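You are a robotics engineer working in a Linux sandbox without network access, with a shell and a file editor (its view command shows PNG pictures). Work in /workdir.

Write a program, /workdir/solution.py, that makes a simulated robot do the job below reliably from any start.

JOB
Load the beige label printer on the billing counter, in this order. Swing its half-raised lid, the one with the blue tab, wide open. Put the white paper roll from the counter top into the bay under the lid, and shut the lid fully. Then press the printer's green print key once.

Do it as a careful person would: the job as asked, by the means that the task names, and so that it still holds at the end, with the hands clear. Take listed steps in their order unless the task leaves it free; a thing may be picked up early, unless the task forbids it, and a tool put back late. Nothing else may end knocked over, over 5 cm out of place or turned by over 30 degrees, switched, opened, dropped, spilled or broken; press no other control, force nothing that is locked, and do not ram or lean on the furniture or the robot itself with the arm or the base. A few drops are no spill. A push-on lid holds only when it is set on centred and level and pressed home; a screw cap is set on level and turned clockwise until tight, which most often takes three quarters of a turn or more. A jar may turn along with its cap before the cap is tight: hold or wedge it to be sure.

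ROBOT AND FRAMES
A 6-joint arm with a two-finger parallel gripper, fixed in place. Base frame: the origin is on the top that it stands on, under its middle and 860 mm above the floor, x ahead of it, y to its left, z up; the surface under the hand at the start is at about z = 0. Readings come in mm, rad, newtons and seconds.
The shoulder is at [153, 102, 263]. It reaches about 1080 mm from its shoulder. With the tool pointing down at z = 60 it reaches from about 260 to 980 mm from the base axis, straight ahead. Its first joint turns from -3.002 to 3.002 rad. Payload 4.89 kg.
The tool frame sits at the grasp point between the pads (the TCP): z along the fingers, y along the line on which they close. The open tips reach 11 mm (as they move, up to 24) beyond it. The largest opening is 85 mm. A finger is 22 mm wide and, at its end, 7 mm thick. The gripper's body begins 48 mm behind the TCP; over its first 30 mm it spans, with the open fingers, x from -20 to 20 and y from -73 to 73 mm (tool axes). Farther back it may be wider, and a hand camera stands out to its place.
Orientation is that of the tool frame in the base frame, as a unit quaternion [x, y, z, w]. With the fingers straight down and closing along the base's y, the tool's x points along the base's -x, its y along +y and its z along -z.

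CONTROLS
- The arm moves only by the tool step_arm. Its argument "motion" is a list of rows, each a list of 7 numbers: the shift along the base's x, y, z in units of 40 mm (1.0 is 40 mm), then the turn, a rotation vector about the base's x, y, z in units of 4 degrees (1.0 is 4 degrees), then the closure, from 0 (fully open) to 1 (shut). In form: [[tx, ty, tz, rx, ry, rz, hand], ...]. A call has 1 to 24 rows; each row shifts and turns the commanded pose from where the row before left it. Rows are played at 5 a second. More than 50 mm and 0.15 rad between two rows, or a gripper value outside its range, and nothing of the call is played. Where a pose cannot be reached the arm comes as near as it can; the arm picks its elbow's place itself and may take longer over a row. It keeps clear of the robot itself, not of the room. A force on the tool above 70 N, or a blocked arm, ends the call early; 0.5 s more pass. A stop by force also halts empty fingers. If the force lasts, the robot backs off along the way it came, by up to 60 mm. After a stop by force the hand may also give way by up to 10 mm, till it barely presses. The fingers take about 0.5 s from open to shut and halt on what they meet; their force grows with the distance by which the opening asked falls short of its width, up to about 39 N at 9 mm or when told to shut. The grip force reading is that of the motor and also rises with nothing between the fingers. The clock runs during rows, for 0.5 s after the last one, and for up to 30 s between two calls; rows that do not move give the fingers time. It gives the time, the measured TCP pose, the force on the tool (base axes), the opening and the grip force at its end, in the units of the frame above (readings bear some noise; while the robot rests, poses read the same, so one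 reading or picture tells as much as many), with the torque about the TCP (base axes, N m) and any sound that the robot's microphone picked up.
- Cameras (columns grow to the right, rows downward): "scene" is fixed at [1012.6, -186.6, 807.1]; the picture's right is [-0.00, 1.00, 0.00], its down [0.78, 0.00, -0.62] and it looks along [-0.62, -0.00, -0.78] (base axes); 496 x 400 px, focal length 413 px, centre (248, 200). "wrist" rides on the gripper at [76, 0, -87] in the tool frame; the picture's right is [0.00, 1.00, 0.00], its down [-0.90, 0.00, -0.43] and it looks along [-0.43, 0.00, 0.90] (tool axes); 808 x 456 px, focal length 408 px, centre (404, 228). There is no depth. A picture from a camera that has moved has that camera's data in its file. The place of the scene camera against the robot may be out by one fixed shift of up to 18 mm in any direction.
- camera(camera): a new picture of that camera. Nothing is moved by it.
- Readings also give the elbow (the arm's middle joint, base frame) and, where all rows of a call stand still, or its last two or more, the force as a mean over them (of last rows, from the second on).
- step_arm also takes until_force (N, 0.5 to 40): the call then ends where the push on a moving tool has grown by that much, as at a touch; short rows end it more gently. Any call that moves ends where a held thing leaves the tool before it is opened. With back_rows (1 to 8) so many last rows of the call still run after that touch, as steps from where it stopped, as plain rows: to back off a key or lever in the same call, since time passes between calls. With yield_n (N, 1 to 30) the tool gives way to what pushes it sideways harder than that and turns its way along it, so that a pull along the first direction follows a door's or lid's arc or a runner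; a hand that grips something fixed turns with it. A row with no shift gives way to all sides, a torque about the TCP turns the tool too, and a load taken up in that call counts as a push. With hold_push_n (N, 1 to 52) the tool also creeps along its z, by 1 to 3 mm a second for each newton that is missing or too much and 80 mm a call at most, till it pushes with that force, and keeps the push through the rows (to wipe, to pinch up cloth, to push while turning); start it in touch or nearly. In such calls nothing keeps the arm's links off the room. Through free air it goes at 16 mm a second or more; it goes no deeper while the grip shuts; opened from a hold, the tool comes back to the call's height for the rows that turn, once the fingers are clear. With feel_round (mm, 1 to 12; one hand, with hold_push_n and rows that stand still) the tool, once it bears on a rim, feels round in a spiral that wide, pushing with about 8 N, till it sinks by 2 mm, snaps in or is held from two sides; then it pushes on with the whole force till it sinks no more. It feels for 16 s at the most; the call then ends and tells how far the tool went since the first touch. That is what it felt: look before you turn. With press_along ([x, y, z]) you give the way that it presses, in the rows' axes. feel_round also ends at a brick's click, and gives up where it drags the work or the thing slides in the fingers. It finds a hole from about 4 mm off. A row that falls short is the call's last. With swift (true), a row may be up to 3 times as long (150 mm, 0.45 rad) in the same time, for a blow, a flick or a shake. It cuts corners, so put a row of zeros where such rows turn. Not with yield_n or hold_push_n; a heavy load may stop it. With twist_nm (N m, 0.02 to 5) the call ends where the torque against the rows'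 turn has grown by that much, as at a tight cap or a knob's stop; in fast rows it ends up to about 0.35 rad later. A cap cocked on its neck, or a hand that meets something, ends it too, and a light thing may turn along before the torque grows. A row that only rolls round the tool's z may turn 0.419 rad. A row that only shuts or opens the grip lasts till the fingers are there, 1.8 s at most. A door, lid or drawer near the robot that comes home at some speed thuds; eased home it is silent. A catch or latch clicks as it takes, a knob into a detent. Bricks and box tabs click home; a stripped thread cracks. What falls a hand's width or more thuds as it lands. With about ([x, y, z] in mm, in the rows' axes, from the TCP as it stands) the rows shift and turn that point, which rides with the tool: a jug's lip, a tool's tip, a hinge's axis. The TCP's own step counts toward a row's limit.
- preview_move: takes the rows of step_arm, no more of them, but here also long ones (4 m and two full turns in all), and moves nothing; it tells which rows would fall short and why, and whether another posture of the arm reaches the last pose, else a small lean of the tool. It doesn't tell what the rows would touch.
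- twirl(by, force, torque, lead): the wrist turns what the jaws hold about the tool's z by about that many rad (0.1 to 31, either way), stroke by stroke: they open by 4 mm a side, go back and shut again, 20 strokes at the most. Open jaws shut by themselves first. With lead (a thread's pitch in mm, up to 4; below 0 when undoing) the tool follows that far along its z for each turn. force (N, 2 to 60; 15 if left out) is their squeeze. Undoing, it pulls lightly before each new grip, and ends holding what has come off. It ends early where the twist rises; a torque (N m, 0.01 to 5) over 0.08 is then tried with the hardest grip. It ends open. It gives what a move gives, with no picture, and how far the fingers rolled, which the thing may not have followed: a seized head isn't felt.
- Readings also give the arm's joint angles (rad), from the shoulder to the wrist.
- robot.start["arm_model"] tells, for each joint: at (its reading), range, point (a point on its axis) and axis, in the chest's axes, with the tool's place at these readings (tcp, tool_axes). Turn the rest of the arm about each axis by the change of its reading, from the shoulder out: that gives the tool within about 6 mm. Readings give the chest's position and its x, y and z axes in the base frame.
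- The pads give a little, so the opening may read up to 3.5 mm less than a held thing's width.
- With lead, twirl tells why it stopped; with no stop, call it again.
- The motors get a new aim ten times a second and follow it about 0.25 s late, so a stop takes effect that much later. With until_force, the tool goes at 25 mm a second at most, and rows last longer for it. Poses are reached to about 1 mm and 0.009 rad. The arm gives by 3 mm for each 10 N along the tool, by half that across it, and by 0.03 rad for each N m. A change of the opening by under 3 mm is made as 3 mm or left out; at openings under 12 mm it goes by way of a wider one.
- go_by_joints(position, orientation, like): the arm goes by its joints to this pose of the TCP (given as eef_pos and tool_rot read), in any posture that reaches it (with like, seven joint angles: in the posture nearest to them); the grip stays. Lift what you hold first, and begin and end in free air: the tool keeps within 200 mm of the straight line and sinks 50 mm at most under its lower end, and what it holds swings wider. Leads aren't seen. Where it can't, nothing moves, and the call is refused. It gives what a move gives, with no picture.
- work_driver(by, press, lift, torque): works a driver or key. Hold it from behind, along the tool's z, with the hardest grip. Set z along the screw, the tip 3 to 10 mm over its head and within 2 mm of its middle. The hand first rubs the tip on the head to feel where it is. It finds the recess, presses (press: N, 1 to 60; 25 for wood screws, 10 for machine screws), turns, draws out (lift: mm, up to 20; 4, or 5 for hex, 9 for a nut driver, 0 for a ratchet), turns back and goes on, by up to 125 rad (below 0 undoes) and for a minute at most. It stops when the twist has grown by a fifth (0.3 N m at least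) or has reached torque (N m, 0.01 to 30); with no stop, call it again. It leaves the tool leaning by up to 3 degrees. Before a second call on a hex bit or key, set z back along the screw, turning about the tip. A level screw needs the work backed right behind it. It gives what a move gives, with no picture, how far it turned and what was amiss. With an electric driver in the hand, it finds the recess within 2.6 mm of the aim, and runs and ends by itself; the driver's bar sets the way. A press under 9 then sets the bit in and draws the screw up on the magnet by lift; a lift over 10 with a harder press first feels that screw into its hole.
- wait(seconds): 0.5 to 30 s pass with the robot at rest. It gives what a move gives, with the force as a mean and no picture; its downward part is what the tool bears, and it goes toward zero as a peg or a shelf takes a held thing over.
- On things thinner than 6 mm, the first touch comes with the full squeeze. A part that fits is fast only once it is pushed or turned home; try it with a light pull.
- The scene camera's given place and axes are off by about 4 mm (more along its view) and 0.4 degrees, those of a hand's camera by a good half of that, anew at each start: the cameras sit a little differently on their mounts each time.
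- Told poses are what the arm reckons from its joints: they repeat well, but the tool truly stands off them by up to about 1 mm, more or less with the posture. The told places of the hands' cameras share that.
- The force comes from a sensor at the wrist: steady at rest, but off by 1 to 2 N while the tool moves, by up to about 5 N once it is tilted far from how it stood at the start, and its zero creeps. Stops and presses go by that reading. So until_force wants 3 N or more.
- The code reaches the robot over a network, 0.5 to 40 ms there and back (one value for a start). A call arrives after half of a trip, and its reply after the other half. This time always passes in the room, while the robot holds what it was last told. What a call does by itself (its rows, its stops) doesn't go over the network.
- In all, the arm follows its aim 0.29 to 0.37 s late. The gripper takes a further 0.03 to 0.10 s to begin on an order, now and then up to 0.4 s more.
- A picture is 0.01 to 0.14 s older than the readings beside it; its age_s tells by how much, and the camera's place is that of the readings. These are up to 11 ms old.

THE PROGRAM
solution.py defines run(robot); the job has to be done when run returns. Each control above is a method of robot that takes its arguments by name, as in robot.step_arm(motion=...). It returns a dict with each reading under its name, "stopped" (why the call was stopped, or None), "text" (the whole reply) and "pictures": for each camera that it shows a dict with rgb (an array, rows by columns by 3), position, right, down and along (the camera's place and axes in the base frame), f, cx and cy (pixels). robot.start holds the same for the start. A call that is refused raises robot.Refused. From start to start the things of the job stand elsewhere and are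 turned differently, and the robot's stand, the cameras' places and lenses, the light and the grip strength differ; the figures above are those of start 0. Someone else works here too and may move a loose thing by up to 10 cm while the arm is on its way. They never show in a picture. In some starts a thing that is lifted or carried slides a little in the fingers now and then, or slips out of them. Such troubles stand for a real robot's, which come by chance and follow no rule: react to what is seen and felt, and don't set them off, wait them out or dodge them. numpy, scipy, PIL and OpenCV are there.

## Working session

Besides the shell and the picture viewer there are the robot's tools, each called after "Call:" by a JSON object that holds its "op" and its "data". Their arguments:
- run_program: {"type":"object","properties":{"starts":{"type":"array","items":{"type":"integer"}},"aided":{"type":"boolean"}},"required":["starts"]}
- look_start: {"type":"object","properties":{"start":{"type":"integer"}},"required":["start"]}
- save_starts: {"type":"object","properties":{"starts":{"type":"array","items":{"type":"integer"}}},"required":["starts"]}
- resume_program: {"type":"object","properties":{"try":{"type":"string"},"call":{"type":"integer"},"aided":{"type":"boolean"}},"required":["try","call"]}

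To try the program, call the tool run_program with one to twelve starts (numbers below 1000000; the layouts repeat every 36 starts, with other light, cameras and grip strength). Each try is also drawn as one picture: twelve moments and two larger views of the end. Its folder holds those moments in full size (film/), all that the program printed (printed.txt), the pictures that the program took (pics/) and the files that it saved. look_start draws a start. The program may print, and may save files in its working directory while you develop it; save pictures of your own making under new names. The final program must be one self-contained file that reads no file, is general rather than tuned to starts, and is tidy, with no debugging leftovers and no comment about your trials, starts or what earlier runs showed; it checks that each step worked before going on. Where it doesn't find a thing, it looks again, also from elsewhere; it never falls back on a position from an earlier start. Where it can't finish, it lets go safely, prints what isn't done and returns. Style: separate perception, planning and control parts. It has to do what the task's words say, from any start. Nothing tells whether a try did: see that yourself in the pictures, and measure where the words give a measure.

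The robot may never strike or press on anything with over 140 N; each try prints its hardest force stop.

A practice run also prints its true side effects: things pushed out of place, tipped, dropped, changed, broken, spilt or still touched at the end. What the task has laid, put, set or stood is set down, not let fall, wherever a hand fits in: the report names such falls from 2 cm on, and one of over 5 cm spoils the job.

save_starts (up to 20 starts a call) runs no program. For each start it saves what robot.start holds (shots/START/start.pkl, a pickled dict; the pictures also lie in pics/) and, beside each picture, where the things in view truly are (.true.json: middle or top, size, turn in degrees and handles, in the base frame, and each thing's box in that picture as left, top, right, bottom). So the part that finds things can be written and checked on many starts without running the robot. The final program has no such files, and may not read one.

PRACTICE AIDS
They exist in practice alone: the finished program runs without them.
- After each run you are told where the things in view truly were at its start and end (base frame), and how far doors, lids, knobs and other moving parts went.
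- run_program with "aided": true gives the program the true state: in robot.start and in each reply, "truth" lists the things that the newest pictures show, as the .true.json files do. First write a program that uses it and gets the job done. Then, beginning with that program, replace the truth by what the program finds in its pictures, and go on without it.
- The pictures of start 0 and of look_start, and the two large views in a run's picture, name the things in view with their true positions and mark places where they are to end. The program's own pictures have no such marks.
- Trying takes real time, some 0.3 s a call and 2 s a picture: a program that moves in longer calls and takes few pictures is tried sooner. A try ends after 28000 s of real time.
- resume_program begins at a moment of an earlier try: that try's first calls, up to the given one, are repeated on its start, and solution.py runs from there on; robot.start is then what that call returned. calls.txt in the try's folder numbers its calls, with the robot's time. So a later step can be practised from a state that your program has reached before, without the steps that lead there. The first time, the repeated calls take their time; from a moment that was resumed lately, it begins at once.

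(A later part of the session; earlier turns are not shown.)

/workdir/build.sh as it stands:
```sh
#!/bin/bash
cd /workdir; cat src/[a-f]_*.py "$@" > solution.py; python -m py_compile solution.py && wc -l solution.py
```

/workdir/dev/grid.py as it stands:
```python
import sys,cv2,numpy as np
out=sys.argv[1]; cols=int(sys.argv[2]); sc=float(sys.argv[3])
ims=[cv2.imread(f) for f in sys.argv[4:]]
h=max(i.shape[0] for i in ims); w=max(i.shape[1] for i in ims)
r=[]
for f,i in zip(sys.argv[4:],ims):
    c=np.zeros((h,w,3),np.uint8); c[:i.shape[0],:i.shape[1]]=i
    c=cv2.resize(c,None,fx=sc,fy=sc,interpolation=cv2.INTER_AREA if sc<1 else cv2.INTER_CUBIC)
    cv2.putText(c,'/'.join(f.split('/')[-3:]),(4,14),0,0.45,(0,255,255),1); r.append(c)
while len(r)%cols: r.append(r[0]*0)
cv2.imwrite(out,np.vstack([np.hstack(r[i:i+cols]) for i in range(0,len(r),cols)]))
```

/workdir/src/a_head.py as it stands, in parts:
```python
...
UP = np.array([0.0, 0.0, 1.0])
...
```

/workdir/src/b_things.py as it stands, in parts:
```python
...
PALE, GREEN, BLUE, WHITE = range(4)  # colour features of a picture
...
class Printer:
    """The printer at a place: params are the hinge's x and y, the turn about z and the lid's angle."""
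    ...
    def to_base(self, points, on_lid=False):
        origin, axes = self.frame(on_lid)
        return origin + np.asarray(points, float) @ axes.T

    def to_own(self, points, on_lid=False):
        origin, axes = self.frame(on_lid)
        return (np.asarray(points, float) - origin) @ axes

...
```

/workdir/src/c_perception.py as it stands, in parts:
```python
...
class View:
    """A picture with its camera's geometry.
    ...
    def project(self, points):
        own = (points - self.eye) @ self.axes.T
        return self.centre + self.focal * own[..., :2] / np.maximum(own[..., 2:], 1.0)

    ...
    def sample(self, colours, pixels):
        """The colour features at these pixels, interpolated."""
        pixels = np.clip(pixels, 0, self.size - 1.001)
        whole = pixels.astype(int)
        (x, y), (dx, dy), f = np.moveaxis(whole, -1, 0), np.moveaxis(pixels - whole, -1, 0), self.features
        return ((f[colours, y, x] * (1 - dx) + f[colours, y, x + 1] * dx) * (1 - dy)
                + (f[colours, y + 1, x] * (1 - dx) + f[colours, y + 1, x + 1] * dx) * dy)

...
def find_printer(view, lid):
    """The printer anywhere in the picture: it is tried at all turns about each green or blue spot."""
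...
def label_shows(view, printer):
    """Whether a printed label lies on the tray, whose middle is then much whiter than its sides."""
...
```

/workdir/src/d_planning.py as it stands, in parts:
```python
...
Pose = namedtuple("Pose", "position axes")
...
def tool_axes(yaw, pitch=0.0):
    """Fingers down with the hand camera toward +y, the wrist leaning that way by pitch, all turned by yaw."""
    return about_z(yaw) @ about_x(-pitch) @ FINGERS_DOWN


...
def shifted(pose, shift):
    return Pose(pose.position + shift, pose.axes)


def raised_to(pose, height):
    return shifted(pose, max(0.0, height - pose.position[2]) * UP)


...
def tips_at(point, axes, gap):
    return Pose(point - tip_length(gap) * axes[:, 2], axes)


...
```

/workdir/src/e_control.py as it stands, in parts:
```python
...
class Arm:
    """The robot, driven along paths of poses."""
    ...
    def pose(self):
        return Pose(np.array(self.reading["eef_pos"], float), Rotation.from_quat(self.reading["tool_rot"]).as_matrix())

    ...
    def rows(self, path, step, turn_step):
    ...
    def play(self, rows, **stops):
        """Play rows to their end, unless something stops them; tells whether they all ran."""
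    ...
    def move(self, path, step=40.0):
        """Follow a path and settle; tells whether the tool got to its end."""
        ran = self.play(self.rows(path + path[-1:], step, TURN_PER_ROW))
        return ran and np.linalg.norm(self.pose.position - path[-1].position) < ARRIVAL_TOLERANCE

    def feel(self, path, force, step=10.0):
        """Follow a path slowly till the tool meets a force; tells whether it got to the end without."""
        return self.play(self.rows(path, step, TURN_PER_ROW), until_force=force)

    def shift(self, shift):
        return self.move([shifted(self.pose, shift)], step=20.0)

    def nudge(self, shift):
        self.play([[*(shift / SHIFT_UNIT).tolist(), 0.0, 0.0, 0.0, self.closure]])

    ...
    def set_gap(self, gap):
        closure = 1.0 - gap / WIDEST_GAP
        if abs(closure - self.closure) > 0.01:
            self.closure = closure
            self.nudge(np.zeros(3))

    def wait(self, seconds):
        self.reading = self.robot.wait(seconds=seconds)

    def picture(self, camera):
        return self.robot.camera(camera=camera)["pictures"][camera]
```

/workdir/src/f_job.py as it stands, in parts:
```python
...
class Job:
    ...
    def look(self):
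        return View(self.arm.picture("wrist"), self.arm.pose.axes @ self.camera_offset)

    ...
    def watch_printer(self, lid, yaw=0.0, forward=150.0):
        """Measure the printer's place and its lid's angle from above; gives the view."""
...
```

```bash
cd /workdir && for s in 1 21; do echo == $s; grep -A40 "lid_lift" runs/011_start$s/log.txt | grep -v preview | cut -c1-150; grep -E "bay_is|set_down" runs/011_start$s/log.txt | cut -c1-150; done; for s in 15 24; do echo == $s; grep -B3 -A3 -E "70 N|above|blocked" runs/011_start$s/log.txt | cut -c1-200; done
```

```text
== 1
    lid_lift 0.26118648928010657
93.5 move<travel<look_from<watch_printer 10  [419.3, -213.7, 329.8] F [0.3, -0.9, -0.2] gap 60.1 q7 0.712   
94.7 nudge<set_gap<look_from<watch_printer 1  [419.3, -213.8, 329.8] F [0.2, -1.1, 0.0] gap 85.1 q7 0.712   
   picture 12 wrist
    track_printer (('', [420.4, -413.6, 0.1, 0.3]), 1.0)
96.1 nudge<set_gap<slide_key<press_key 1  [419.3, -213.8, 329.7] F [0.5, -1.0, -0.2] gap 0.0 q7 0.712   
98.5 move<slide_key<press_key 9  [450.2, -231.7, 128.7] F [0.1, 0.0, 0.5] gap 0.0 q7 0.742   
101.6 feel<slide_key<press_key 14 {'until_force': 4.0} [450.5, -232.1, 109.0] F [0.0, -0.6, 0.9] gap 0.0 q7 0.73 stopped in row 13: the force on the t
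102.4 nudge<slide_key<press_key 1  [450.6, -231.8, 111.1] F [-0.7, -1.0, -0.2] gap 0.0 q7 0.73   
103.2 nudge<slide_key<press_key 1  [450.5, -233.9, 111.0] F [-0.4, -0.4, 0.3] gap 0.0 q7 0.724   
104.0 nudge<slide_key<press_key 1  [450.4, -234.9, 110.9] F [0.1, -0.7, 0.0] gap 0.0 q7 0.723   
104.8 nudge<slide_key<press_key 1  [450.4, -234.9, 110.9] F [0.2, -0.7, 0.0] gap 0.0 q7 0.724   
105.6 nudge<slide_key<press_key 1  [450.4, -236.3, 111.0] F [0.5, -0.6, -0.4] gap 0.0 q7 0.721   
106.4 nudge<slide_key<press_key 1  [450.3, -236.9, 111.0] F [0.9, 0.4, -0.2] gap 0.0 q7 0.719   
107.2 nudge<slide_key<press_key 1  [450.3, -237.0, 111.0] F [0.5, 0.7, -0.3] gap 0.0 q7 0.719   
108.0 nudge<slide_key<press_key 1  [450.2, -237.9, 110.9] F [1.3, 0.9, -0.2] gap 0.0 q7 0.719   
108.8 nudge<slide_key<press_key 1  [450.8, -238.6, 111.1] F [-0.2, 1.4, 0.3] gap 0.0 q7 0.719   
109.6 nudge<slide_key<press_key 1  [451.0, -239.2, 110.9] F [0.6, 1.5, 0.2] gap 0.0 q7 0.717  click 
110.4 nudge<slide_key<press_key 1  [450.8, -239.9, 111.0] F [0.3, 1.9, 0.5] gap 0.0 q7 0.716   
111.4 move<shift<slide_key<press_key 2  [450.2, -232.4, 111.0] F [0.6, -0.5, -0.2] gap 0.0 q7 0.728   
114.0 move<travel<look_from<watch_printer 10  [420.4, -193.7, 330.5] F [0.4, -0.9, -0.8] gap 0.0 q7 0.749   
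115.4 nudge<set_gap<look_from<watch_printer 1  [420.4, -193.7, 330.4] F [0.1, -1.3, 0.0] gap 85.1 q7 0.749   
   picture 13 wrist
    track_printer (('', [420.3, -413.8, 0.1, 0.0]), 1.0)
    label_shows False
116.6 move 2  [420.4, -193.7, 330.4] F [0.1, -0.5, -0.2] gap 85.1 q7 0.749   
67.0 feel<set_down<load_roll 11 {'until_force': 4.0} [420.3, -350.2, 66.3] F [0.1, -0.6, 0.7] gap 54.8 q7 1.314 stopped in row 11: the force on the to
68.0 nudge<set_gap<set_down<load_roll 1  [420.3, -350.1, 66.2] F [0.6, -0.4, 0.2] gap 63.4 q7 1.314   
    bay_is_loaded True
== 21
    lid_lift -0.13322839589493185
91.8 move<travel<look_from<watch_printer 10  [446.4, 145.2, 329.7] F [0.0, -0.5, -0.1] gap 60.5 q7 0.81   
92.8 nudge<set_gap<look_from<watch_printer 1  [446.4, 145.2, 329.7] F [0.1, -0.3, -0.1] gap 85.2 q7 0.81   
   picture 10 wrist
    track_printer (('', [588.8, 5.0, 45.1, 0.4]), 0.99)
94.5 nudge<set_gap<slide_key<press_key 1  [446.4, 145.2, 329.6] F [0.1, -0.4, 0.1] gap 0.0 q7 0.81   
97.0 move<slide_key<press_key 9  [482.3, 154.2, 129.2] F [-0.1, 0.0, 0.5] gap 0.0 q7 0.831   
100.1 feel<slide_key<press_key 14 {'until_force': 4.0} [481.7, 155.0, 108.7] F [0.0, -0.7, 0.8] gap 0.0 q7 0.833 stopped in row 13: the force on the t
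101.0 nudge<slide_key<press_key 1  [481.3, 154.8, 111.5] F [0.0, -0.5, 0.0] gap 0.0 q7 0.833   
101.8 nudge<slide_key<press_key 1  [482.7, 153.2, 111.3] F [-0.2, -0.3, -0.3] gap 0.0 q7 0.829   
102.7 nudge<slide_key<press_key 1  [483.3, 152.3, 111.3] F [-0.2, -0.3, -0.1] gap 0.0 q7 0.827   
103.5 nudge<slide_key<press_key 1  [483.3, 152.3, 111.3] F [-0.3, -0.4, 0.1] gap 0.0 q7 0.827   
104.4 nudge<slide_key<press_key 1  [484.0, 151.6, 111.4] F [-0.4, -0.4, -0.1] gap 0.0 q7 0.826   
105.3 nudge<slide_key<press_key 1  [484.6, 150.8, 111.2] F [-0.3, -0.2, -0.3] gap 0.0 q7 0.824   
106.2 nudge<slide_key<press_key 1  [484.6, 150.8, 111.2] F [-0.4, -0.2, -0.2] gap 0.0 q7 0.824   
107.0 nudge<slide_key<press_key 1  [485.1, 150.3, 111.3] F [-0.7, 0.6, -0.2] gap 0.0 q7 0.822   
107.9 nudge<slide_key<press_key 1  [485.8, 149.6, 111.3] F [-0.8, 1.1, 0.0] gap 0.0 q7 0.82   
108.8 nudge<slide_key<press_key 1  [486.3, 149.1, 111.3] F [-1.1, 1.5, -0.1] gap 0.0 q7 0.819   
109.7 nudge<slide_key<press_key 1  [487.7, 148.9, 114.1] F [-1.2, 1.6, 1.9] gap 0.0 q7 0.819  click, click, click, click 
110.5 nudge<slide_key<press_key 1  [488.3, 148.0, 116.1] F [-2.8, -0.6, 14.7] gap 0.0 q7 0.817  click, click, click 
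111.6 move<shift<slide_key<press_key 2  [482.1, 153.7, 110.9] F [0.3, -0.5, 0.3] gap 0.0 q7 0.827   
114.2 move<travel<look_from<watch_printer 10  [432.5, 160.4, 330.2] F [0.4, -0.1, 0.3] gap 0.0 q7 0.853   
115.7 nudge<set_gap<look_from<watch_printer 1  [432.5, 160.4, 330.1] F [0.3, 0.0, 0.3] gap 85.2 q7 0.853   
   picture 11 wrist
    track_printer (('', [588.7, 5.4, 45.1, 0.3]), 0.93)
    label_shows False
117.0 move 2  [432.5, 160.4, 330.1] F [0.1, -0.2, 0.2] gap 85.2 q7 0.853   
64.9 feel<set_down<load_roll 12 {'until_force': 4.0} [544.1, 44.0, 59.6] F [0.6, -0.7, 1.2] gap 55.6 q7 1.484 stopped in row 12: the force on the tool
65.9 nudge<set_gap<set_down<load_roll 1  [544.0, 44.0, 59.5] F [0.0, -0.8, 0.7] gap 63.6 q7 1.484   
    bay_is_loaded True
== 15
== 24
```

```bash
cd /workdir && python dev/grid.py /tmp/g.png 2 0.8 $(ls runs/011_start1/pics/*wrist.png | tail -3) $(ls runs/011_start21/pics/*wrist.png | tail -3)
```

```text
(no output)
```

View /tmp/g.png

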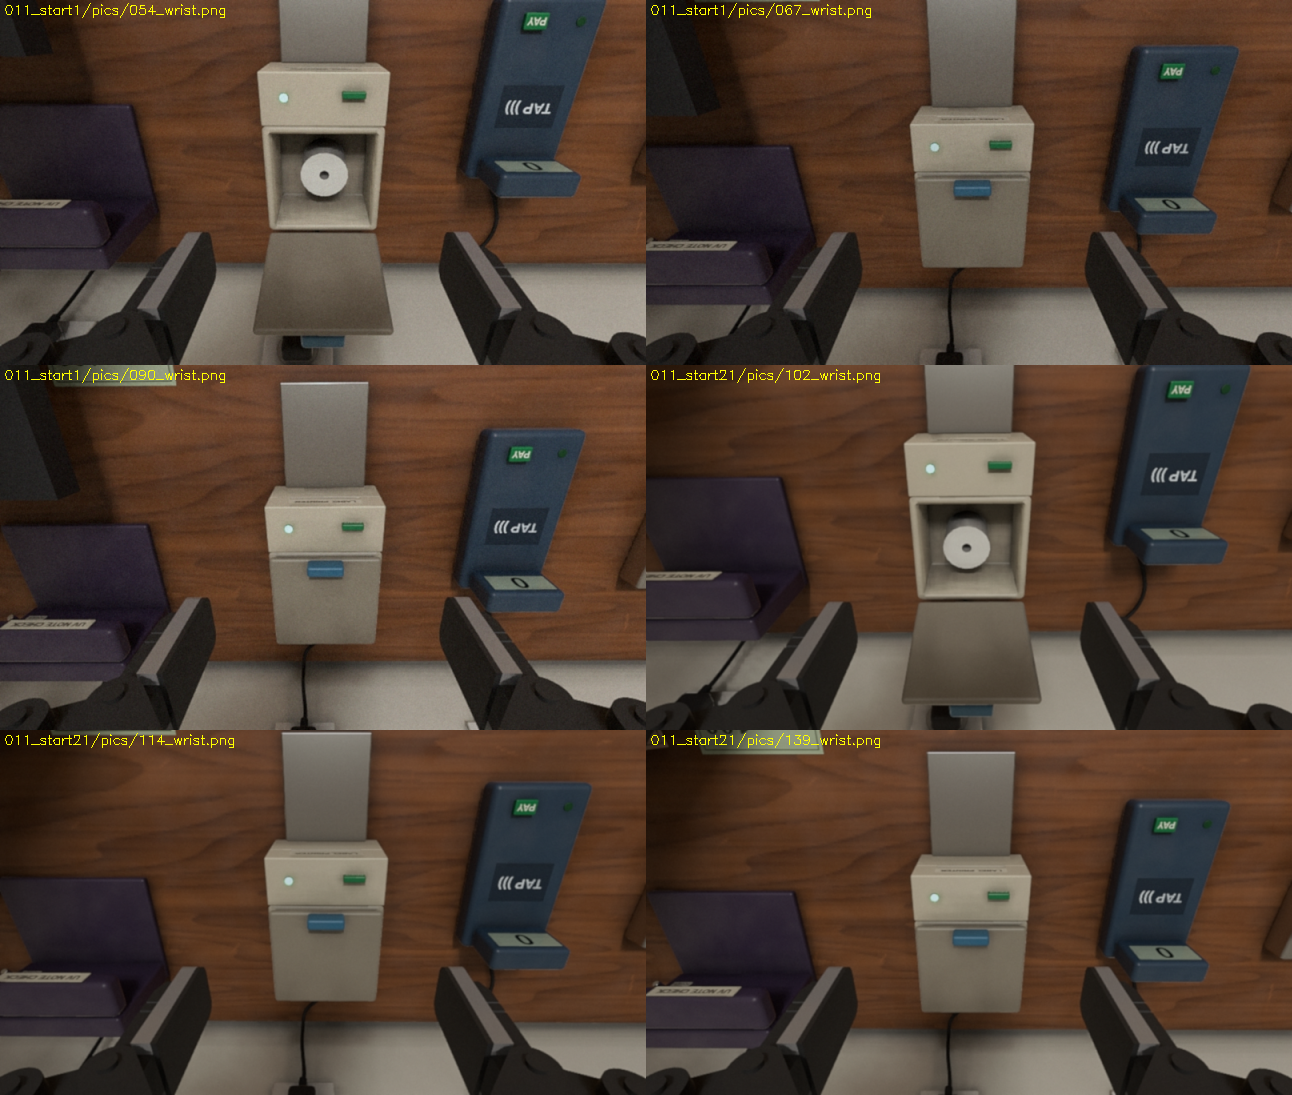

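```bash
cd /workdir && for s in 15 24 4 20; do echo == $s; grep -A40 "feel<slide_key" runs/011_start$s/log.txt | grep -v -E "preview|track|picture" | tail -9 | sed -E 's/<slide_key<press_key//; s/gap.*q7 [-0-9.]+//' | cut -c1-190; done; grep -h stopped runs/011_start{15,24}/log.txt | sed -E 's/gap.*q7 [-0-9.]+//' | cut -c1-200
```

```text
== 15
106.7 nudge 1  [150.8, -486.9, 112.0] F [0.6, 1.1, 0.3]    
107.5 nudge 1  [150.2, -487.5, 111.9] F [1.6, 1.1, 0.0]    
108.3 nudge 1  [149.7, -488.0, 111.9] F [1.6, 1.7, -0.1]    
109.1 nudge 1  [149.2, -488.3, 111.8] F [2.2, 1.4, 0.7]   click 
109.9 nudge 1  [148.8, -488.8, 111.8] F [2.5, 1.7, 0.4]    
110.8 move<shift 2  [148.2, -489.8, 116.5] F [0.7, 2.6, 9.0]  stopped in row 2: the force on the tool passed its limit at  click, click 
113.4 move<travel<look_from<watch_printer 10  [160.5, -433.8, 327.3] F [0.3, -0.5, 0.5]    
114.8 nudge<set_   
    label_shows True
== 24
105.3 nudge 1  [499.5, -236.9, 111.5] F [-0.5, 0.5, 0.9]    
106.2 nudge 1  [499.8, -237.2, 111.3] F [-0.6, 1.2, 0.5]    
107.1 nudge 1  [499.5, -238.2, 111.5] F [-0.1, 1.8, 0.7]    
108.0 nudge 1  [499.7, -238.6, 111.4] F [-0.3, 1.9, 0.7]   click 
108.8 nudge 1  [499.8, -239.5, 111.4] F [-0.4, 2.2, 0.9]    
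109.7 move<shift 2  [500.1, -240.3, 115.9] F [-0.8, 1.9, 10.0]  stopped in row 2: the force on the tool passed its limit at  click 
112.4 move<travel<look_from<watch_printer 10  [469.1, -192.5, 325.5] F [0.4, 0.5, 0.4]    
113.9 nudge<set_   
    label_shows True
== 4
101.5 nudge 1  [451.5, -187.4, 111.0] F [-0.2, 0.9, -0.2]    
102.3 nudge 1  [450.9, -188.2, 112.0] F [-0.7, 1.5, -0.3]    
103.1 nudge 1  [450.9, -188.9, 111.7] F [-1.6, 1.5, -0.1]    
103.9 nudge 1  [451.2, -189.5, 111.7] F [-2.0, 1.8, -0.4]   click 
104.7 nudge 1  [451.4, -190.2, 111.9] F [-2.1, 1.8, -0.5]    
105.7 move<shift 2  [451.1, -182.7, 111.6] F [-0.2, -0.3, -0.7]   click 
108.3 move<travel<look_from<watch_printer 10  [420.8, -144.1, 329.7] F [-0.2, -0.4, -0.9]    
109.8 nudge<set_   
    label_shows True
== 20
105.0 nudge 1  [498.4, -237.5, 110.6] F [0.6, 1.0, -0.5]    
105.8 nudge 1  [498.7, -238.1, 110.9] F [-1.0, 1.3, -0.5]    
106.7 nudge 1  [498.8, -238.1, 110.8] F [-1.1, 1.4, -0.5]    
107.5 nudge 1  [498.8, -239.5, 111.2] F [-0.9, 2.5, -0.4]   click 
108.5 nudge 1  [499.3, -241.3, 116.1] F [-3.4, -0.1, 11.7]   click 
109.5 move<shift 2  [498.3, -232.6, 110.9] F [-0.2, -0.3, -0.2]    
112.1 move<travel<look_from<watch_printer 10  [469.6, -194.3, 330.2] F [-0.1, -0.3, -0.3]    
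113.6 nudge<set_   
    label_shows True
33.6 feel<push_lid<open_lid 9 {'until_force': 3.0} [6.4, -588.3, 227.9] F [1.0, 0.8, -0.6]  stopped in row 9: the force on the tool changed by as much a  
65.5 feel<set_down<load_roll 11 {'until_force': 4.0} [44.1, -544.5, 60.4] F [0.1, 0.4, 0.3]  stopped in row 11: the force on the tool changed by as much   
89.3 feel<push_lid<shut_lid 13 {'until_force': 6.0} [103.7, -553.0, 119.8] F [-0.1, -0.1, 1.4]  stopped in row 10: the force on the tool changed by as much  thud 
101.0 feel<slide_key<press_key 14 {'until_force': 4.0} [154.4, -483.4, 109.3] F [-0.3, 0.4, 1.4]  stopped in row 13: the force on the tool changed by as much   
110.8 move<shift<slide_key<press_key 2  [148.2, -489.8, 116.5] F [0.7, 2.6, 9.0]  stopped in row 2: the force on the tool passed its limit at  click, click 
33.2 feel<push_lid<open_lid 9 {'until_force': 3.0} [469.3, -410.7, 227.3] F [-0.9, 1.7, 1.2]  stopped in row 9: the force on the tool changed by as much a  
64.4 feel<set_down<load_roll 11 {'until_force': 4.0} [469.6, -350.4, 63.1] F [0.1, 1.2, 1.0]  stopped in row 11: the force on the tool changed by as much   
88.8 feel<push_lid<shut_lid 13 {'until_force': 6.0} [469.9, -317.4, 114.4] F [-0.2, 0.4, 1.7]  stopped in row 10: the force on the tool changed by as much   
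99.9 feel<slide_key<press_key 14 {'until_force': 4.0} [499.1, -232.6, 108.6] F [-0.7, -0.4, 1.5]  stopped in row 13: the force on the tool changed by as much   
109.7 move<shift<slide_key<press_key 2  [500.1, -240.3, 115.9] F [-0.8, 1.9, 10.0]  stopped in row 2: the force on the tool passed its limit at  click 
```

```bash
cd /workdir && ls runs/011_start1/film; sed -n '20,60p' runs/011_start1/log.txt | grep -v preview | sed -E 's/q7 [-0-9.]+//' | cut -c1-170; python - <<'EOF'
import cv2,numpy as np
cv2.imwrite('/tmp/g.png',np.vstack([cv2.imread(f'/workdir/runs/011_start{s}/film.png')[600:] for s in (1,21)]))
EOF
```

```text
00_0s.png
01_6s.png
02_12s.png
03_24s.png
04_37s.png
05_47s.png
06_53s.png
07_68s.png
08_87s.png
09_102s.png
10_107s.png
11_117s.png
   picture 5 wrist
    track_printer (('', [422.0, -415.1, 0.4, 29.7]), 0.87)
18.6 move<travel<look_from<watch_printer 18  [421.3, -264.9, 329.8] F [-0.5, -1.1, -0.7] gap 85.1    
   picture 6 wrist
    track_printer (('', [420.0, -414.2, 0.0, 29.8]), 0.9)
20.2 nudge<set_gap<push_lid<open_lid 1  [421.4, -264.4, 329.6] F [-0.1, -0.5, 0.4] gap 0.0    
23.8 move<push_lid<open_lid 15  [419.3, -243.4, 163.8] F [1.2, -0.9, -0.5] gap 0.0    
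31.4 feel<push_lid<open_lid 24 {'until_force': 6.0} [419.6, -375.6, 222.7] F [0.8, 0.0, 0.2] gap 0.0    
33.1 feel<push_lid<open_lid 4 {'until_force': 6.0} [419.3, -403.0, 227.7] F [0.9, -1.0, -0.3] gap 0.0    
35.5 feel<push_lid<open_lid 9 {'until_force': 3.0} [420.1, -410.5, 227.1] F [1.4, -0.3, -0.2] gap 0.0  stopped in row 9: the force on the tool changed by as much a  
36.7 move<shift<open_lid 3  [419.7, -385.4, 237.1] F [1.5, -1.4, -0.4] gap 0.0    
39.5 move<travel<look_from<watch_printer 11  [420.9, -263.8, 330.9] F [0.4, -0.8, 0.6] gap 0.0    
40.9 nudge<set_gap<look_from<watch_printer 1  [420.9, -263.9, 330.9] F [0.4, -0.5, 0.8] gap 85.1    
   picture 7 wrist
    track_printer (('', [419.9, -414.2, 0.0, 98.5]), 0.81)
   picture 8 scene
    find_rolls [((True, [753.2, 29.0, 28.5, 0.0]), 1.07), ((False, [261.1, -105.8, 28.5, 95.8]), 0.98), ((False, [434.8, -277.6, 113.5, 88.7]), 0.73)]
46.0 move<travel<look_from<find_roll 16  [752.7, 28.5, 218.8] F [1.0, -0.2, 0.3] gap 85.1    
   picture 9 wrist
    find_rolls [((True, [739.8, 47.6, 28.6, 0.0]), 1.06)]
    grasps (192, [(-45, 0.0, 85.0, 51.0), (45, 0.0, 85.0, 51.0), (-60, 0.0, 85.0, 51.0)])
50.9 move<take_roll<load_roll 17  [739.7, 47.9, 95.6] F [0.4, -0.9, -0.1] gap 85.1    
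   picture 10 wrist
    find_rolls [((True, [738.5, 48.0, 28.5, 0.0]), 1.09)]
53.4 feel<take_roll<load_roll 5 {'until_force': 5.0} [739.9, 47.1, 51.2] F [-0.3, -0.9, 0.3] gap 85.1    
55.2 nudge<set_gap<take_roll<load_roll 1  [739.9, 47.1, 51.6] F [-0.6, -0.9, 0.9] gap 55.1    
57.2 move<load_roll 7  [740.2, 47.2, 163.1] F [0.2, -0.6, -1.2] gap 55.1    
62.2 move<load_roll 22  [419.3, -350.2, 162.8] F [-0.2, -0.9, -1.1] gap 54.8    
67.0 feel<set_down<load_roll 11 {'until_force': 4.0} [420.3, -350.2, 66.3] F [0.1, -0.6, 0.7] gap 54.8  stopped in row 11: the force on the tool changed by as much   
68.0 nudge<set_gap<set_down<load_roll 1  [420.3, -350.1, 66.2] F [0.6, -0.4, 0.2] gap 63.4    
72.0 move<travel<look_from<watch_printer 17  [420.2, -264.5, 330.1] F [0.5, -0.7, 0.1] gap 63.4    
73.0 nudge<set_gap<look_from<watch_printer 1  [420.3, -264.5, 330.0] F [0.1, -0.8, 0.0] gap 85.1    
   picture 11 wrist
    track_printer (('', [419.9, -414.2, -0.0, 98.3]), 0.84)
```

View /tmp/g.png

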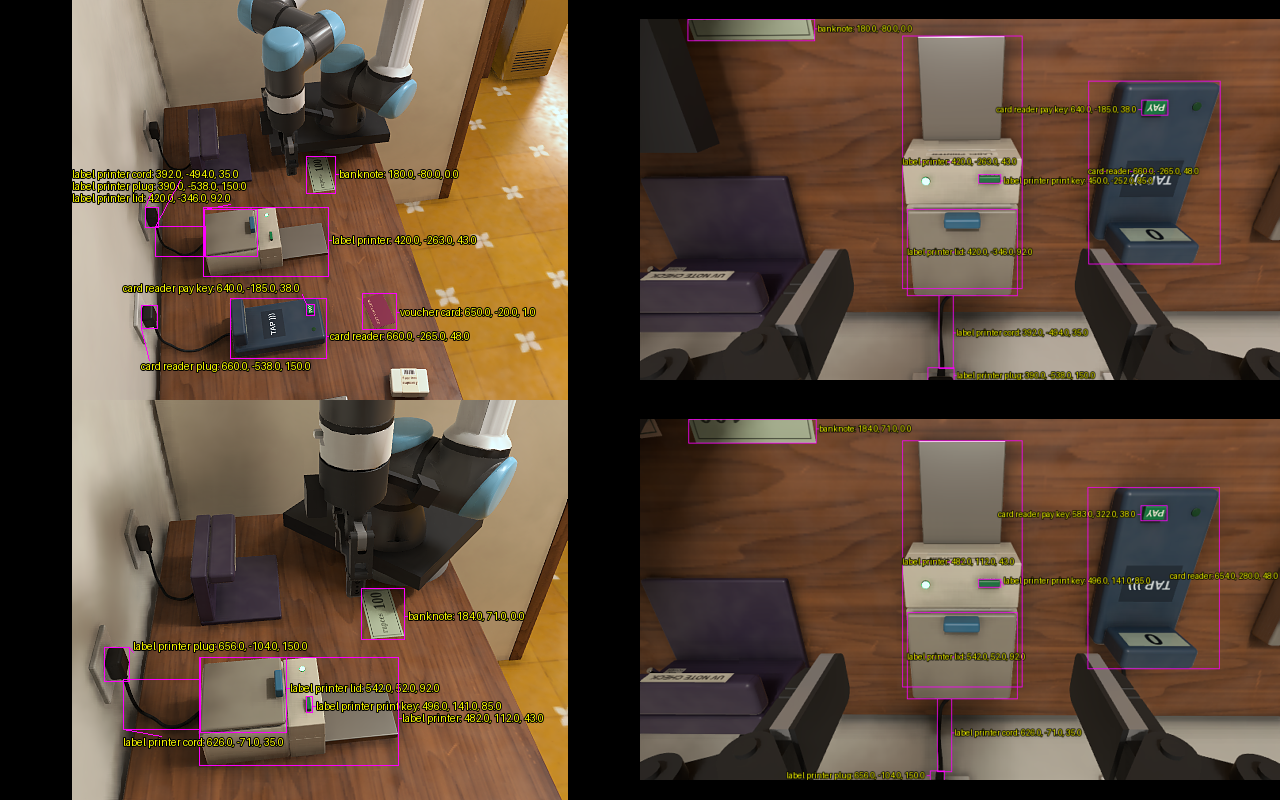

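```bash
cd /workdir && ls runs/010_start0/film runs/004_start0/film; tail -12 runs/004_start0/printed.txt | cut -c1-260; python - <<'EOF'
import cv2,numpy as np,glob
a=cv2.imread('/workdir/runs/010_start0/film.png')[:600]
L=[cv2.imread(sorted(glob.glob(f'/workdir/runs/011_start{s}/pics/*wrist.png'))[-1])[0:200,244:564] for s in (4,15,20,24)]
cv2.imwrite('/tmp/g.png',np.vstack([a,np.hstack(L)]))
EOF
```

```text
runs/004_start0/film:
00_0s.png
01_11s.png
02_17s.png
03_22s.png
04_39s.png
05_52s.png
06_61s.png
07_67s.png
08_73s.png
09_75s.png
10_93s.png
11_105s.png

runs/010_start0/film:
00_0s.png
01_16s.png
02_29s.png
03_40s.png
04_55s.png
05_70s.png
06_84s.png
07_99s.png
08_111s.png
09_124s.png
10_141s.png
11_151s.png
k11 97.0 [499.4, -242.5, 114.4] [0.707, 0.707, -0.002, 0.002] F [-5.2, 1.3, 19.4] T [-0.2, 0.22, -0.05] gap 0.0 28.5 None None
      {'inter lid': (0.0, [470.0, -349.0, 92.0]), 'aper roll': (None, [764.0, -104.0, 29.0]), 'print key': (0.6, [500.0, -255.0, 85.0]), 'l printer': (None, [470.0, -265.0, 43.0])} ['heard: click, click, click']
k12 97.8 [499.2, -244.3, 116.6] [0.707, 0.707, -0.003, 0.002] F [-2.8, 1.8, 13.0] T [-0.06, 0.09, -0.03] gap 0.0 28.8 None None
      {'inter lid': (-0.0, [470.0, -349.0, 92.0]), 'aper roll': (None, [764.0, -104.0, 29.0]), 'print key': (2.1, [500.0, -256.0, 85.0]), 'l printer': (None, [470.0, -265.0, 43.0])} ['heard: click']
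k13 98.7 [499.3, -245.0, 116.4] [0.707, 0.707, -0.003, 0.002] F [-3.4, 2.4, 15.2] T [-0.11, 0.08, -0.02] gap 0.0 29.1 None None
      {'inter lid': (-0.0, [470.0, -349.0, 92.0]), 'aper roll': (None, [764.0, -104.0, 29.0]), 'print key': (2.9, [500.0, -257.0, 85.0]), 'l printer': (None, [470.0, -265.0, 43.0])} []
back 99.6 [499.6, -232.4, 110.2] [0.707, 0.708, -0.002, 0.001] F [0.2, -0.4, 0.6] T [0.07, 0.02, 0.02] gap 0.0 28.5 None None
      {'inter lid': (-0.0, [470.0, -348.0, 92.0]), 'aper roll': (None, [764.0, -104.0, 29.0]), 'print key': (-0.0, [500.0, -253.0, 85.0]), 'l printer': (None, [470.0, -264.0, 43.0])} []
end 101.5 [468.2, -213.2, 330.7] [0.707, 0.708, 0.0, -0.001] F [0.1, -0.3, -0.1] T [0.05, 0.02, -0.01] gap 85.1 0.0 None None
      {'inter lid': (-0.0, [470.0, -348.0, 92.0]), 'aper roll': (None, [764.0, -104.0, 29.0]), 'print key': (-0.0, [500.0, -253.0, 85.0]), 'l printer': (None, [470.0, -264.0, 43.0])} []
end 105.0 [468.3, -213.4, 330.6] [0.707, 0.708, 0.0, -0.003] F [0.0, -0.4, 0.0] T [0.06, -0.01, -0.01] gap 85.1 0.1 None None
      {'inter lid': (-0.0, [470.0, -348.0, 92.0]), 'aper roll': (None, [764.0, -104.0, 29.0]), 'print key': (-0.0, [500.0, -253.0, 85.0]), 'l printer': (None, [470.0, -264.0, 43.0])} ['mean force: [0.18, -0.41, -0.15]']
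```

View /tmp/g.png

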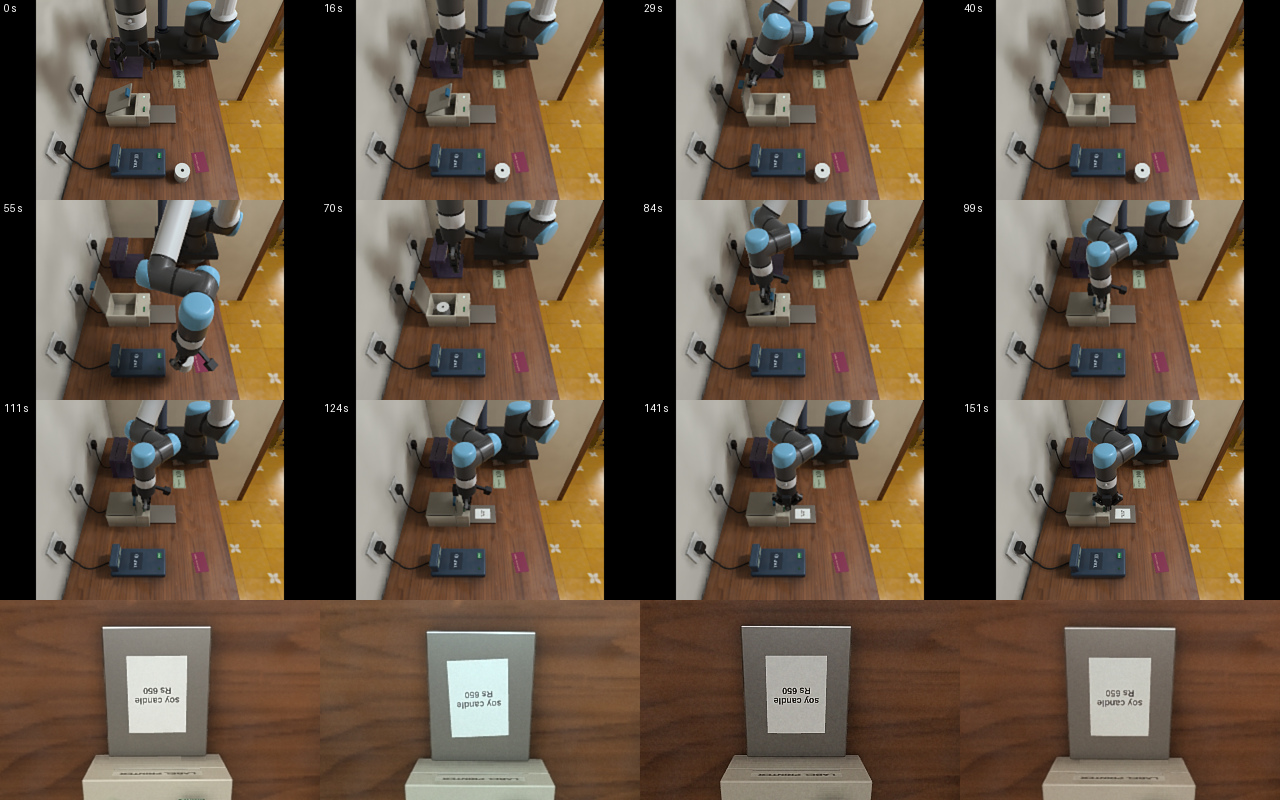

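```bash
cd /workdir && tail -4 runs/011_start1/calls.txt; tail -4 runs/011_start21/calls.txt; cat > dev/x2.py <<'EOF'


def run(robot):
    j=Job(robot); a=j.arm
    j.printer=find_printer(j.look(),0.0).thing; P=j.printer
    for k in range(3):
        print(a.reading['time'],label_shows(j.look(),P)); a.wait(4.0)
    def at(p,yaw): return tips_at(P.to_base(p),tool_axes(P.yaw+yaw),0.0)
    def show(tag): print(tag,P.to_own(a.pose.position).round(1),a.reading['wrist_force'],a.reading.get('heard') or '')
    a.set_gap(0.0)
    a.move([at((30,181,110),90)]); a.feel([at((30,181,78),90)],4.0,step=2.0); a.nudge(0.8*UP); a.nudge(-2*P.front); c=a.clicks
    for i in range(14):
        d=a.clicks>c
        a.nudge(-0.7*P.front)
        if d: break
    show('end'); a.shift(8*P.front); print(a.clicks)
    print(label_shows(j.watch_printer(0.0,forward=220.),j.printer))
EOF
./build.sh dev/x2.py
```

```text
72 114.0 s step_arm
73 115.4 s step_arm
74 115.4 s camera
75 116.6 s step_arm
121 114.2 s step_arm
122 115.7 s step_arm
123 115.7 s camera
124 117.0 s step_arm
1016 solution.py
```

Call:
{"op": "resume_program", "data": {"try": "011_start1", "call": 75}}

```text
start 1: the program ran to its end; ended at 156 s after 26 calls; force stops 0; side effects: none; picture: runs/012_start1/film.png
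truly, at the start (base frame, mm): label printer lid middle [420.0, -356.0, 126.0], turned to 30.0 degrees (shut 0.0, open 100.0); thermal paper roll middle [740.0, 49.0, 29.0], turned 14.0 degrees; label printer roll bay top [420.0, -350.0, 8.0], turned 180.0 degrees; note checker plug middle [80.0, -538.0, 150.0], turned -180.0 degrees; label printer plug middle [390.0, -538.0, 150.0], turned -180.0 degrees; note checker middle [80.0, -360.0, 65.0], turned -180.0 degrees; note checker cord middle [82.0, -502.0, 37.0]; label printer cord middle [392.0, -494.0, 35.0]
truly, at the end (base frame, mm): label printer lid middle [420.0, -346.0, 92.0], turned to -0.0 degrees (shut 0.0, open 100.0); label printer print key middle [450.0, -251.0, 85.0], slid to -0.0 (shut 0.0, open 3.0); label printer middle [420.0, -262.0, 43.0], turned -180.0 degrees; card reader pay key middle [640.0, -185.0, 38.0], slid to -0.0 (shut 0.0, open 3.0); label printer plug middle [390.0, -538.0, 150.0], turned -180.0 degrees; card reader middle [660.0, -265.0, 48.0], turned 180.0 degrees; label printer cord middle [392.0, -494.0, 35.0]; banknote middle [180.0, -80.0, 0.0], its own corners [[250.0, -48.0, 0.0], [110.0, -48.0, 0.0], [110.0, -112.0, 0.0], [250.0, -112.0, 0.0]], 100% lying open; voucher card middle [650.0, -20.0, 1.0], turned -172.0 degrees; card reader plug middle [660.0, -538.0, 150.0], turned -180.0 degrees
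truly, parts that move: label printer lid turns from 0 (shut) to 100 (open) degrees: 30 at the start, -0 to 100 on the way, -0 at the end; card reader pay key slides from 0 (shut) to 3 (open) mm: -0 at the start, -0 to -0 on the way, -0 at the end; label printer print key slides from 0 (shut) to 3 (open) mm: -0 at the start, -0 to 2.5 on the way, -0 at the end
116.6 False
122.6 False
127.1 False
end [ 30.3 172.6 110. ] [0.8, 1.1, 0.1] 
1
True
```

```bash
cd /workdir && sed -n 52,58p runs/011_start1/calls.txt; cat > dev/x3.py <<'EOF'


def run(robot):
    j=Job(robot); a=j.arm
    P=Printer([420,-414,0,0]); YAW=0; RISE=2.5
    def key(): 
        t=a.reading.get('truth') or []
        t=t.get('things',t) if isinstance(t,dict) else t
        return [x.get('now') for x in t if x['name']=='label printer print key']
    def at(p,yaw): return tips_at(P.to_base(p),tool_axes(P.yaw+yaw),0.0)
    def lab():
        v=View(a.picture('scene'),np.array([-17,17,0.]))
        w=lambda us: np.median(v.sample(WHITE,v.project(P.to_base([(u,y,12) for u in us for y in (235,245,255,265)]))))
        return round(w((-10,0,10))-w((-41,41)),2)
    def show(tag): print(tag,a.reading['time'],P.to_own(a.pose.position).round(1),a.reading['wrist_force'],key(),a.reading.get('heard') or '',lab())
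    a.set_gap(0.0)
    a.move([at((30,181.5,110),YAW)]); a.picture('wrist'); a.feel([at((30,181.5,78),YAW)],4.0,step=2.0); a.nudge(RISE*UP); a.nudge(-3*P.front); c=a.clicks
    for i in range(14):
        d=a.clicks>c
        a.nudge(-0.7*P.front); show('in')
        if d: break
    for i in range(5):
        a.nudge(1.0*P.front); show('out')
    a.wait(3); show('wait')
EOF
./build.sh dev/x3.py
```

```text
52 93.5 s step_arm
53 94.7 s step_arm
54 94.7 s camera
55 94.9 s preview_move
56 96.1 s step_arm
57 98.5 s step_arm
58 101.6 s step_arm
1023 solution.py
```

Call:
{"op": "resume_program", "data": {"try": "011_start1", "call": 53, "aided": true}}

```text
start 1: the program ran to its end; ended at 115 s after 30 calls; force stops 0; side effects: none; picture: runs/013_start1/film.png
truly, at the start (base frame, mm): label printer lid middle [420.0, -356.0, 126.0], turned to 30.0 degrees (shut 0.0, open 100.0); thermal paper roll middle [740.0, 49.0, 29.0], turned 14.0 degrees; label printer roll bay top [420.0, -350.0, 8.0], turned 180.0 degrees; note checker plug middle [80.0, -538.0, 150.0], turned -180.0 degrees; label printer plug middle [390.0, -538.0, 150.0], turned -180.0 degrees; note checker middle [80.0, -360.0, 65.0], turned -180.0 degrees; note checker cord middle [82.0, -502.0, 37.0]; label printer cord middle [392.0, -494.0, 35.0]
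truly, at the end (base frame, mm): label printer lid middle [420.0, -346.0, 92.0], turned to -0.0 degrees (shut 0.0, open 100.0); label printer middle [420.0, -263.0, 43.0], turned -180.0 degrees; card reader pay key middle [640.0, -185.0, 38.0], slid to -0.0 (shut 0.0, open 3.0); card reader middle [660.0, -265.0, 48.0], turned 180.0 degrees; label printer cord middle [392.0, -494.0, 35.0]; label printer plug middle [390.0, -538.0, 150.0], turned -180.0 degrees; voucher card middle [650.0, -20.0, 1.0], turned -172.0 degrees; banknote middle [180.0, -80.0, 0.0], its own corners [[250.0, -48.0, 0.0], [110.0, -48.0, 0.0], [110.0, -112.0, 0.0], [250.0, -112.0, 0.0]], 100% lying open; card reader cord middle [664.0, -478.0, 30.0]; card reader plug middle [660.0, -538.0, 150.0], turned -180.0 degrees; note checker middle [80.0, -360.0, 65.0], turned -180.0 degrees
truly, parts that move: label printer lid turns from 0 (shut) to 100 (open) degrees: 30 at the start, -0 to 100 on the way, -0 at the end; card reader pay key slides from 0 (shut) to 3 (open) mm: -0 at the start, -0 to -0 on the way, -0 at the end
in 103.6 [ 30.  178.7 111.1] [0.4, -1.0, -0.3] []  0.0
in 104.4 [ 30.8 177.6 110.7] [0.9, -0.5, -0.3] []  0.01
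in 105.2 [ 30.7 176.9 111.6] [0.7, 0.5, -0.1] []  -0.01
in 106.0 [ 30.6 176.1 111.7] [0.4, 0.7, -0.4] []  0.01
in 106.8 [ 30.6 175.5 111.7] [0.6, 0.8, -0.6] [] click -0.0
in 107.7 [ 30.4 174.6 111.7] [0.5, 1.4, -0.6] []  0.72
out 108.5 [ 30.6 175.9 111.7] [-0.8, 0.7, -0.3] []  0.72
out 109.3 [ 30.6 176.2 111.7] [-0.3, 0.6, -0.5] []  0.73
out 110.1 [ 30.4 177.4 111.8] [-1.0, 0.7, 0.1] []  0.73
out 111.0 [ 30.8 178.4 111.7] [-0.1, -0.9, 1.0] []  0.73
out 111.8 [ 30.  179.5 111.7] [-0.5, -0.6, 0.9] []  0.73
wait 115.3 [ 30.  179.5 111.7] [-0.7, -0.6, 0.5] []  0.72
```

```bash
cd /workdir && cat > dev/xk.py <<'EOF'


class K:
    def __init__(s,robot,P,off):
        s.a=Arm(robot); s.P=P; s.off=np.array(off,float); s.a.picture('wrist')
    def key(s):
        t=s.a.reading.get('truth') or []
        t=t.get('things',t) if isinstance(t,dict) else t
        return [x.get('now') for x in t if x['name']=='label printer print key']
    def at(s,p,yaw,pitch=0): return tips_at(s.P.to_base(p),tool_axes(s.P.yaw+yaw,pitch),0.0)
    def lab(s):
        v=View(s.a.picture('scene'),s.off)
        w=lambda us: np.median(v.sample(WHITE,v.project(s.P.to_base([(u,y,12) for u in us for y in (235,245,255,265)]))))
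        return bool(w((-10,0,10))-w((-41,41))>0.3)
    def show(s,tag): a=s.a; print(tag,a.reading['time'],s.P.to_own(a.pose.position)[1:].round(1),a.reading['wrist_force'],s.key(),a.reading.get('heard') or '',s.lab())
    def ready(s,yaw,rise,first=3):
        a=s.a; a.set_gap(0.0); a.move([s.at((30,181.5,110),yaw)]); a.feel([s.at((30,181.5,78),yaw)],4.0,step=2.0); a.nudge(rise*UP); a.nudge(-first*s.P.front)
EOF
cat > dev/x4.py <<'EOF'
def run(robot):
    k=K(robot,Printer([420,-414,0,0]),[-17,17,0]); a=k.a; f=k.P.front
    k.ready(90,0.8,4)
    for i in range(25):
        a.nudge(-0.35*f); k.show('in')
        if a.clicks: break
    for i in range(4): a.wait(0.5); k.show('hold')
    for i in range(4): a.nudge(-0.35*f); k.show('more')
    a.shift(8*f); k.show('out')
EOF
./build.sh dev/xk.py dev/x4.py
```

```text
1025 solution.py
```

Call:
{"op": "resume_program", "data": {"try": "011_start1", "call": 53, "aided": true}}

```text
start 1: the program ran to its end; ended at 121 s after 44 calls; force stops 1, the hardest at 70 N; side effects: none; picture: runs/014_start1/film.png
truly, at the start (base frame, mm): label printer lid middle [420.0, -356.0, 126.0], turned to 30.0 degrees (shut 0.0, open 100.0); thermal paper roll middle [740.0, 49.0, 29.0], turned 14.0 degrees; label printer roll bay top [420.0, -350.0, 8.0], turned 180.0 degrees; note checker plug middle [80.0, -538.0, 150.0], turned -180.0 degrees; label printer plug middle [390.0, -538.0, 150.0], turned -180.0 degrees; note checker middle [80.0, -360.0, 65.0], turned -180.0 degrees; note checker cord middle [82.0, -502.0, 37.0]; label printer cord middle [392.0, -494.0, 35.0]
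truly, at the end (base frame, mm): label printer lid middle [420.0, -346.0, 92.0], turned to -0.0 degrees (shut 0.0, open 100.0); label printer print key middle [450.0, -251.0, 85.0], slid to -0.0 (shut 0.0, open 3.0); label printer middle [420.0, -262.0, 43.0], turned -180.0 degrees; card reader pay key middle [640.0, -185.0, 38.0], slid to -0.0 (shut 0.0, open 3.0); card reader middle [660.0, -265.0, 48.0], turned 180.0 degrees; label printer cord middle [392.0, -494.0, 35.0]; label printer plug middle [390.0, -538.0, 150.0], turned -180.0 degrees; voucher card middle [650.0, -20.0, 1.0], turned -172.0 degrees; card reader cord middle [664.0, -478.0, 30.0]; banknote middle [180.0, -80.0, 0.0], its own corners [[250.0, -48.0, 0.0], [110.0, -48.0, 0.0], [110.0, -112.0, 0.0], [250.0, -112.0, 0.0]], 100% lying open; card reader plug middle [660.0, -538.0, 150.0], turned -180.0 degrees; note checker middle [80.0, -360.0, 65.0], turned -180.0 degrees
truly, parts that move: label printer lid turns from 0 (shut) to 100 (open) degrees: 30 at the start, -0 to 30 on the way, -0 at the end; label printer print key slides from 0 (shut) to 3 (open) mm: -0 at the start, -0 to 2.6 on the way, -0 at the end; card reader pay key slides from 0 (shut) to 3 (open) mm: -0 at the start, -0 to -0 on the way, -0 at the end
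in 105.3 [177.4 109.9] [0.0, -0.3, -0.2] [-0.0]  False
in 106.1 [177.4 110. ] [0.4, -0.2, 0.5] [-0.0]  False
in 107.0 [177.4 109.9] [0.3, -0.3, -0.2] [-0.0]  False
in 107.8 [176.8 109.9] [1.1, 0.7, 0.4] [0.5]  False
in 108.6 [176.7 109.9] [1.2, 1.1, 0.2] [0.6]  False
in 109.4 [176.7 109.9] [1.3, 0.9, -0.1] [0.6]  False
in 110.2 [176. 110.] [0.9, 1.4, 0.4] [1.3]  False
in 111.1 [176. 110.] [0.6, 1.2, 0.2] [1.3]  False
in 111.9 [176. 110.] [0.6, 1.3, 0.7] [1.3]  True
in 112.7 [175.1 109.8] [1.1, 1.3, 1.0] [2.0] click True
hold 113.7 [175.1 109.8] [1.0, 1.2, 0.8] [2.0]  True
hold 114.8 [175.1 109.8] [0.7, 1.4, 1.0] [2.0]  True
hold 115.8 [175.1 109.8] [0.6, 1.6, 0.7] [2.0]  True
hold 116.8 [175.1 109.8] [0.8, 1.4, 0.9] [2.0]  True
more 117.7 [175.1 109.8] [0.7, 1.1, 0.9] [2.0]  True
more 118.5 [174.6 110.2] [0.6, 1.7, 0.4] [2.6]  True
more 119.3 [174.6 110.2] [0.9, 1.5, 0.5] [2.6]  True
more 120.1 [174.6 110.2] [0.7, 1.7, 0.6] [2.6]  True
out 121.0 [175.4 111.1] [0.5, -0.4, 0.0] [-0.0]  True
```

```bash
cd /workdir && cat > dev/x5.py <<'EOF'
def run(robot):
    k=K(robot,Printer([420,-414,0,0]),[-17,17,0]); a=k.a; a.set_gap(0.0); rng=np.random.default_rng(1)
    corners=np.array([(x,y,24.0) for x in(-11,11) for y in(-7,7)])
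    def printer():
        t=a.reading['truth']; t=t.get('things',t) if isinstance(t,dict) else t
        l=[x for x in t if x['name']=='label printer lid'][0]
        return Printer([l['pivot'][0],l['pivot'][1],np.degrees(np.arctan2(l['axis'][1],l['axis'][0])),0])
    for yaw,pitch in CASES:
        out=[]
        for rep in range(REPS):
            P=printer(); R=tool_axes(P.yaw+yaw,pitch); c=corners@R.T@P.axes
            lead=c[np.argmin(c[:,1]+1e-3*c[:,2])]; ul=c[c[:,1]<lead[1]+0.5,0].mean()
            tcp=P.to_base((30-ul,166+4.5-lead[1],85+RISE-c[:,2].min())); p=Pose(tcp,R)
            a.move([shifted(p,12*UP),p] if rep else [raised_to(a.pose,135),shifted(p,12*UP),p],step=15)
            c0=a.clicks; z0=a.pose.position[2]
            ok=a.play(a.rows([shifted(p,-(4.5+rng.uniform(3.0,4.5))*P.front)],1.0,7)); kk=k.key(); F=a.reading['wrist_force']; dz=a.pose.position[2]-z0; c1=a.clicks-c0
            ok2=a.play(a.rows([shifted(a.pose,9*P.front)],1.5,7))
            out.append(f"{c1}+{a.clicks-c0-c1}{'' if ok else 'S'}{'' if ok2 else 'B'} k{kk[0] if kk else '?'} z{dz:.0f} F{F[2]:.0f}")
        print(yaw,pitch,P.params[:3].round(),' | '.join(out))
EOF
cat > dev/x5p.py <<'EOF'
CASES=[(0,0),(20,0),(45,0),(0,10),(20,8),(0,-10),(20,-10),(90,0)]; REPS=5; RISE=2.0
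EOF
./build.sh dev/xk.py dev/x5p.py dev/x5.py
```

```text
1036 solution.py
```

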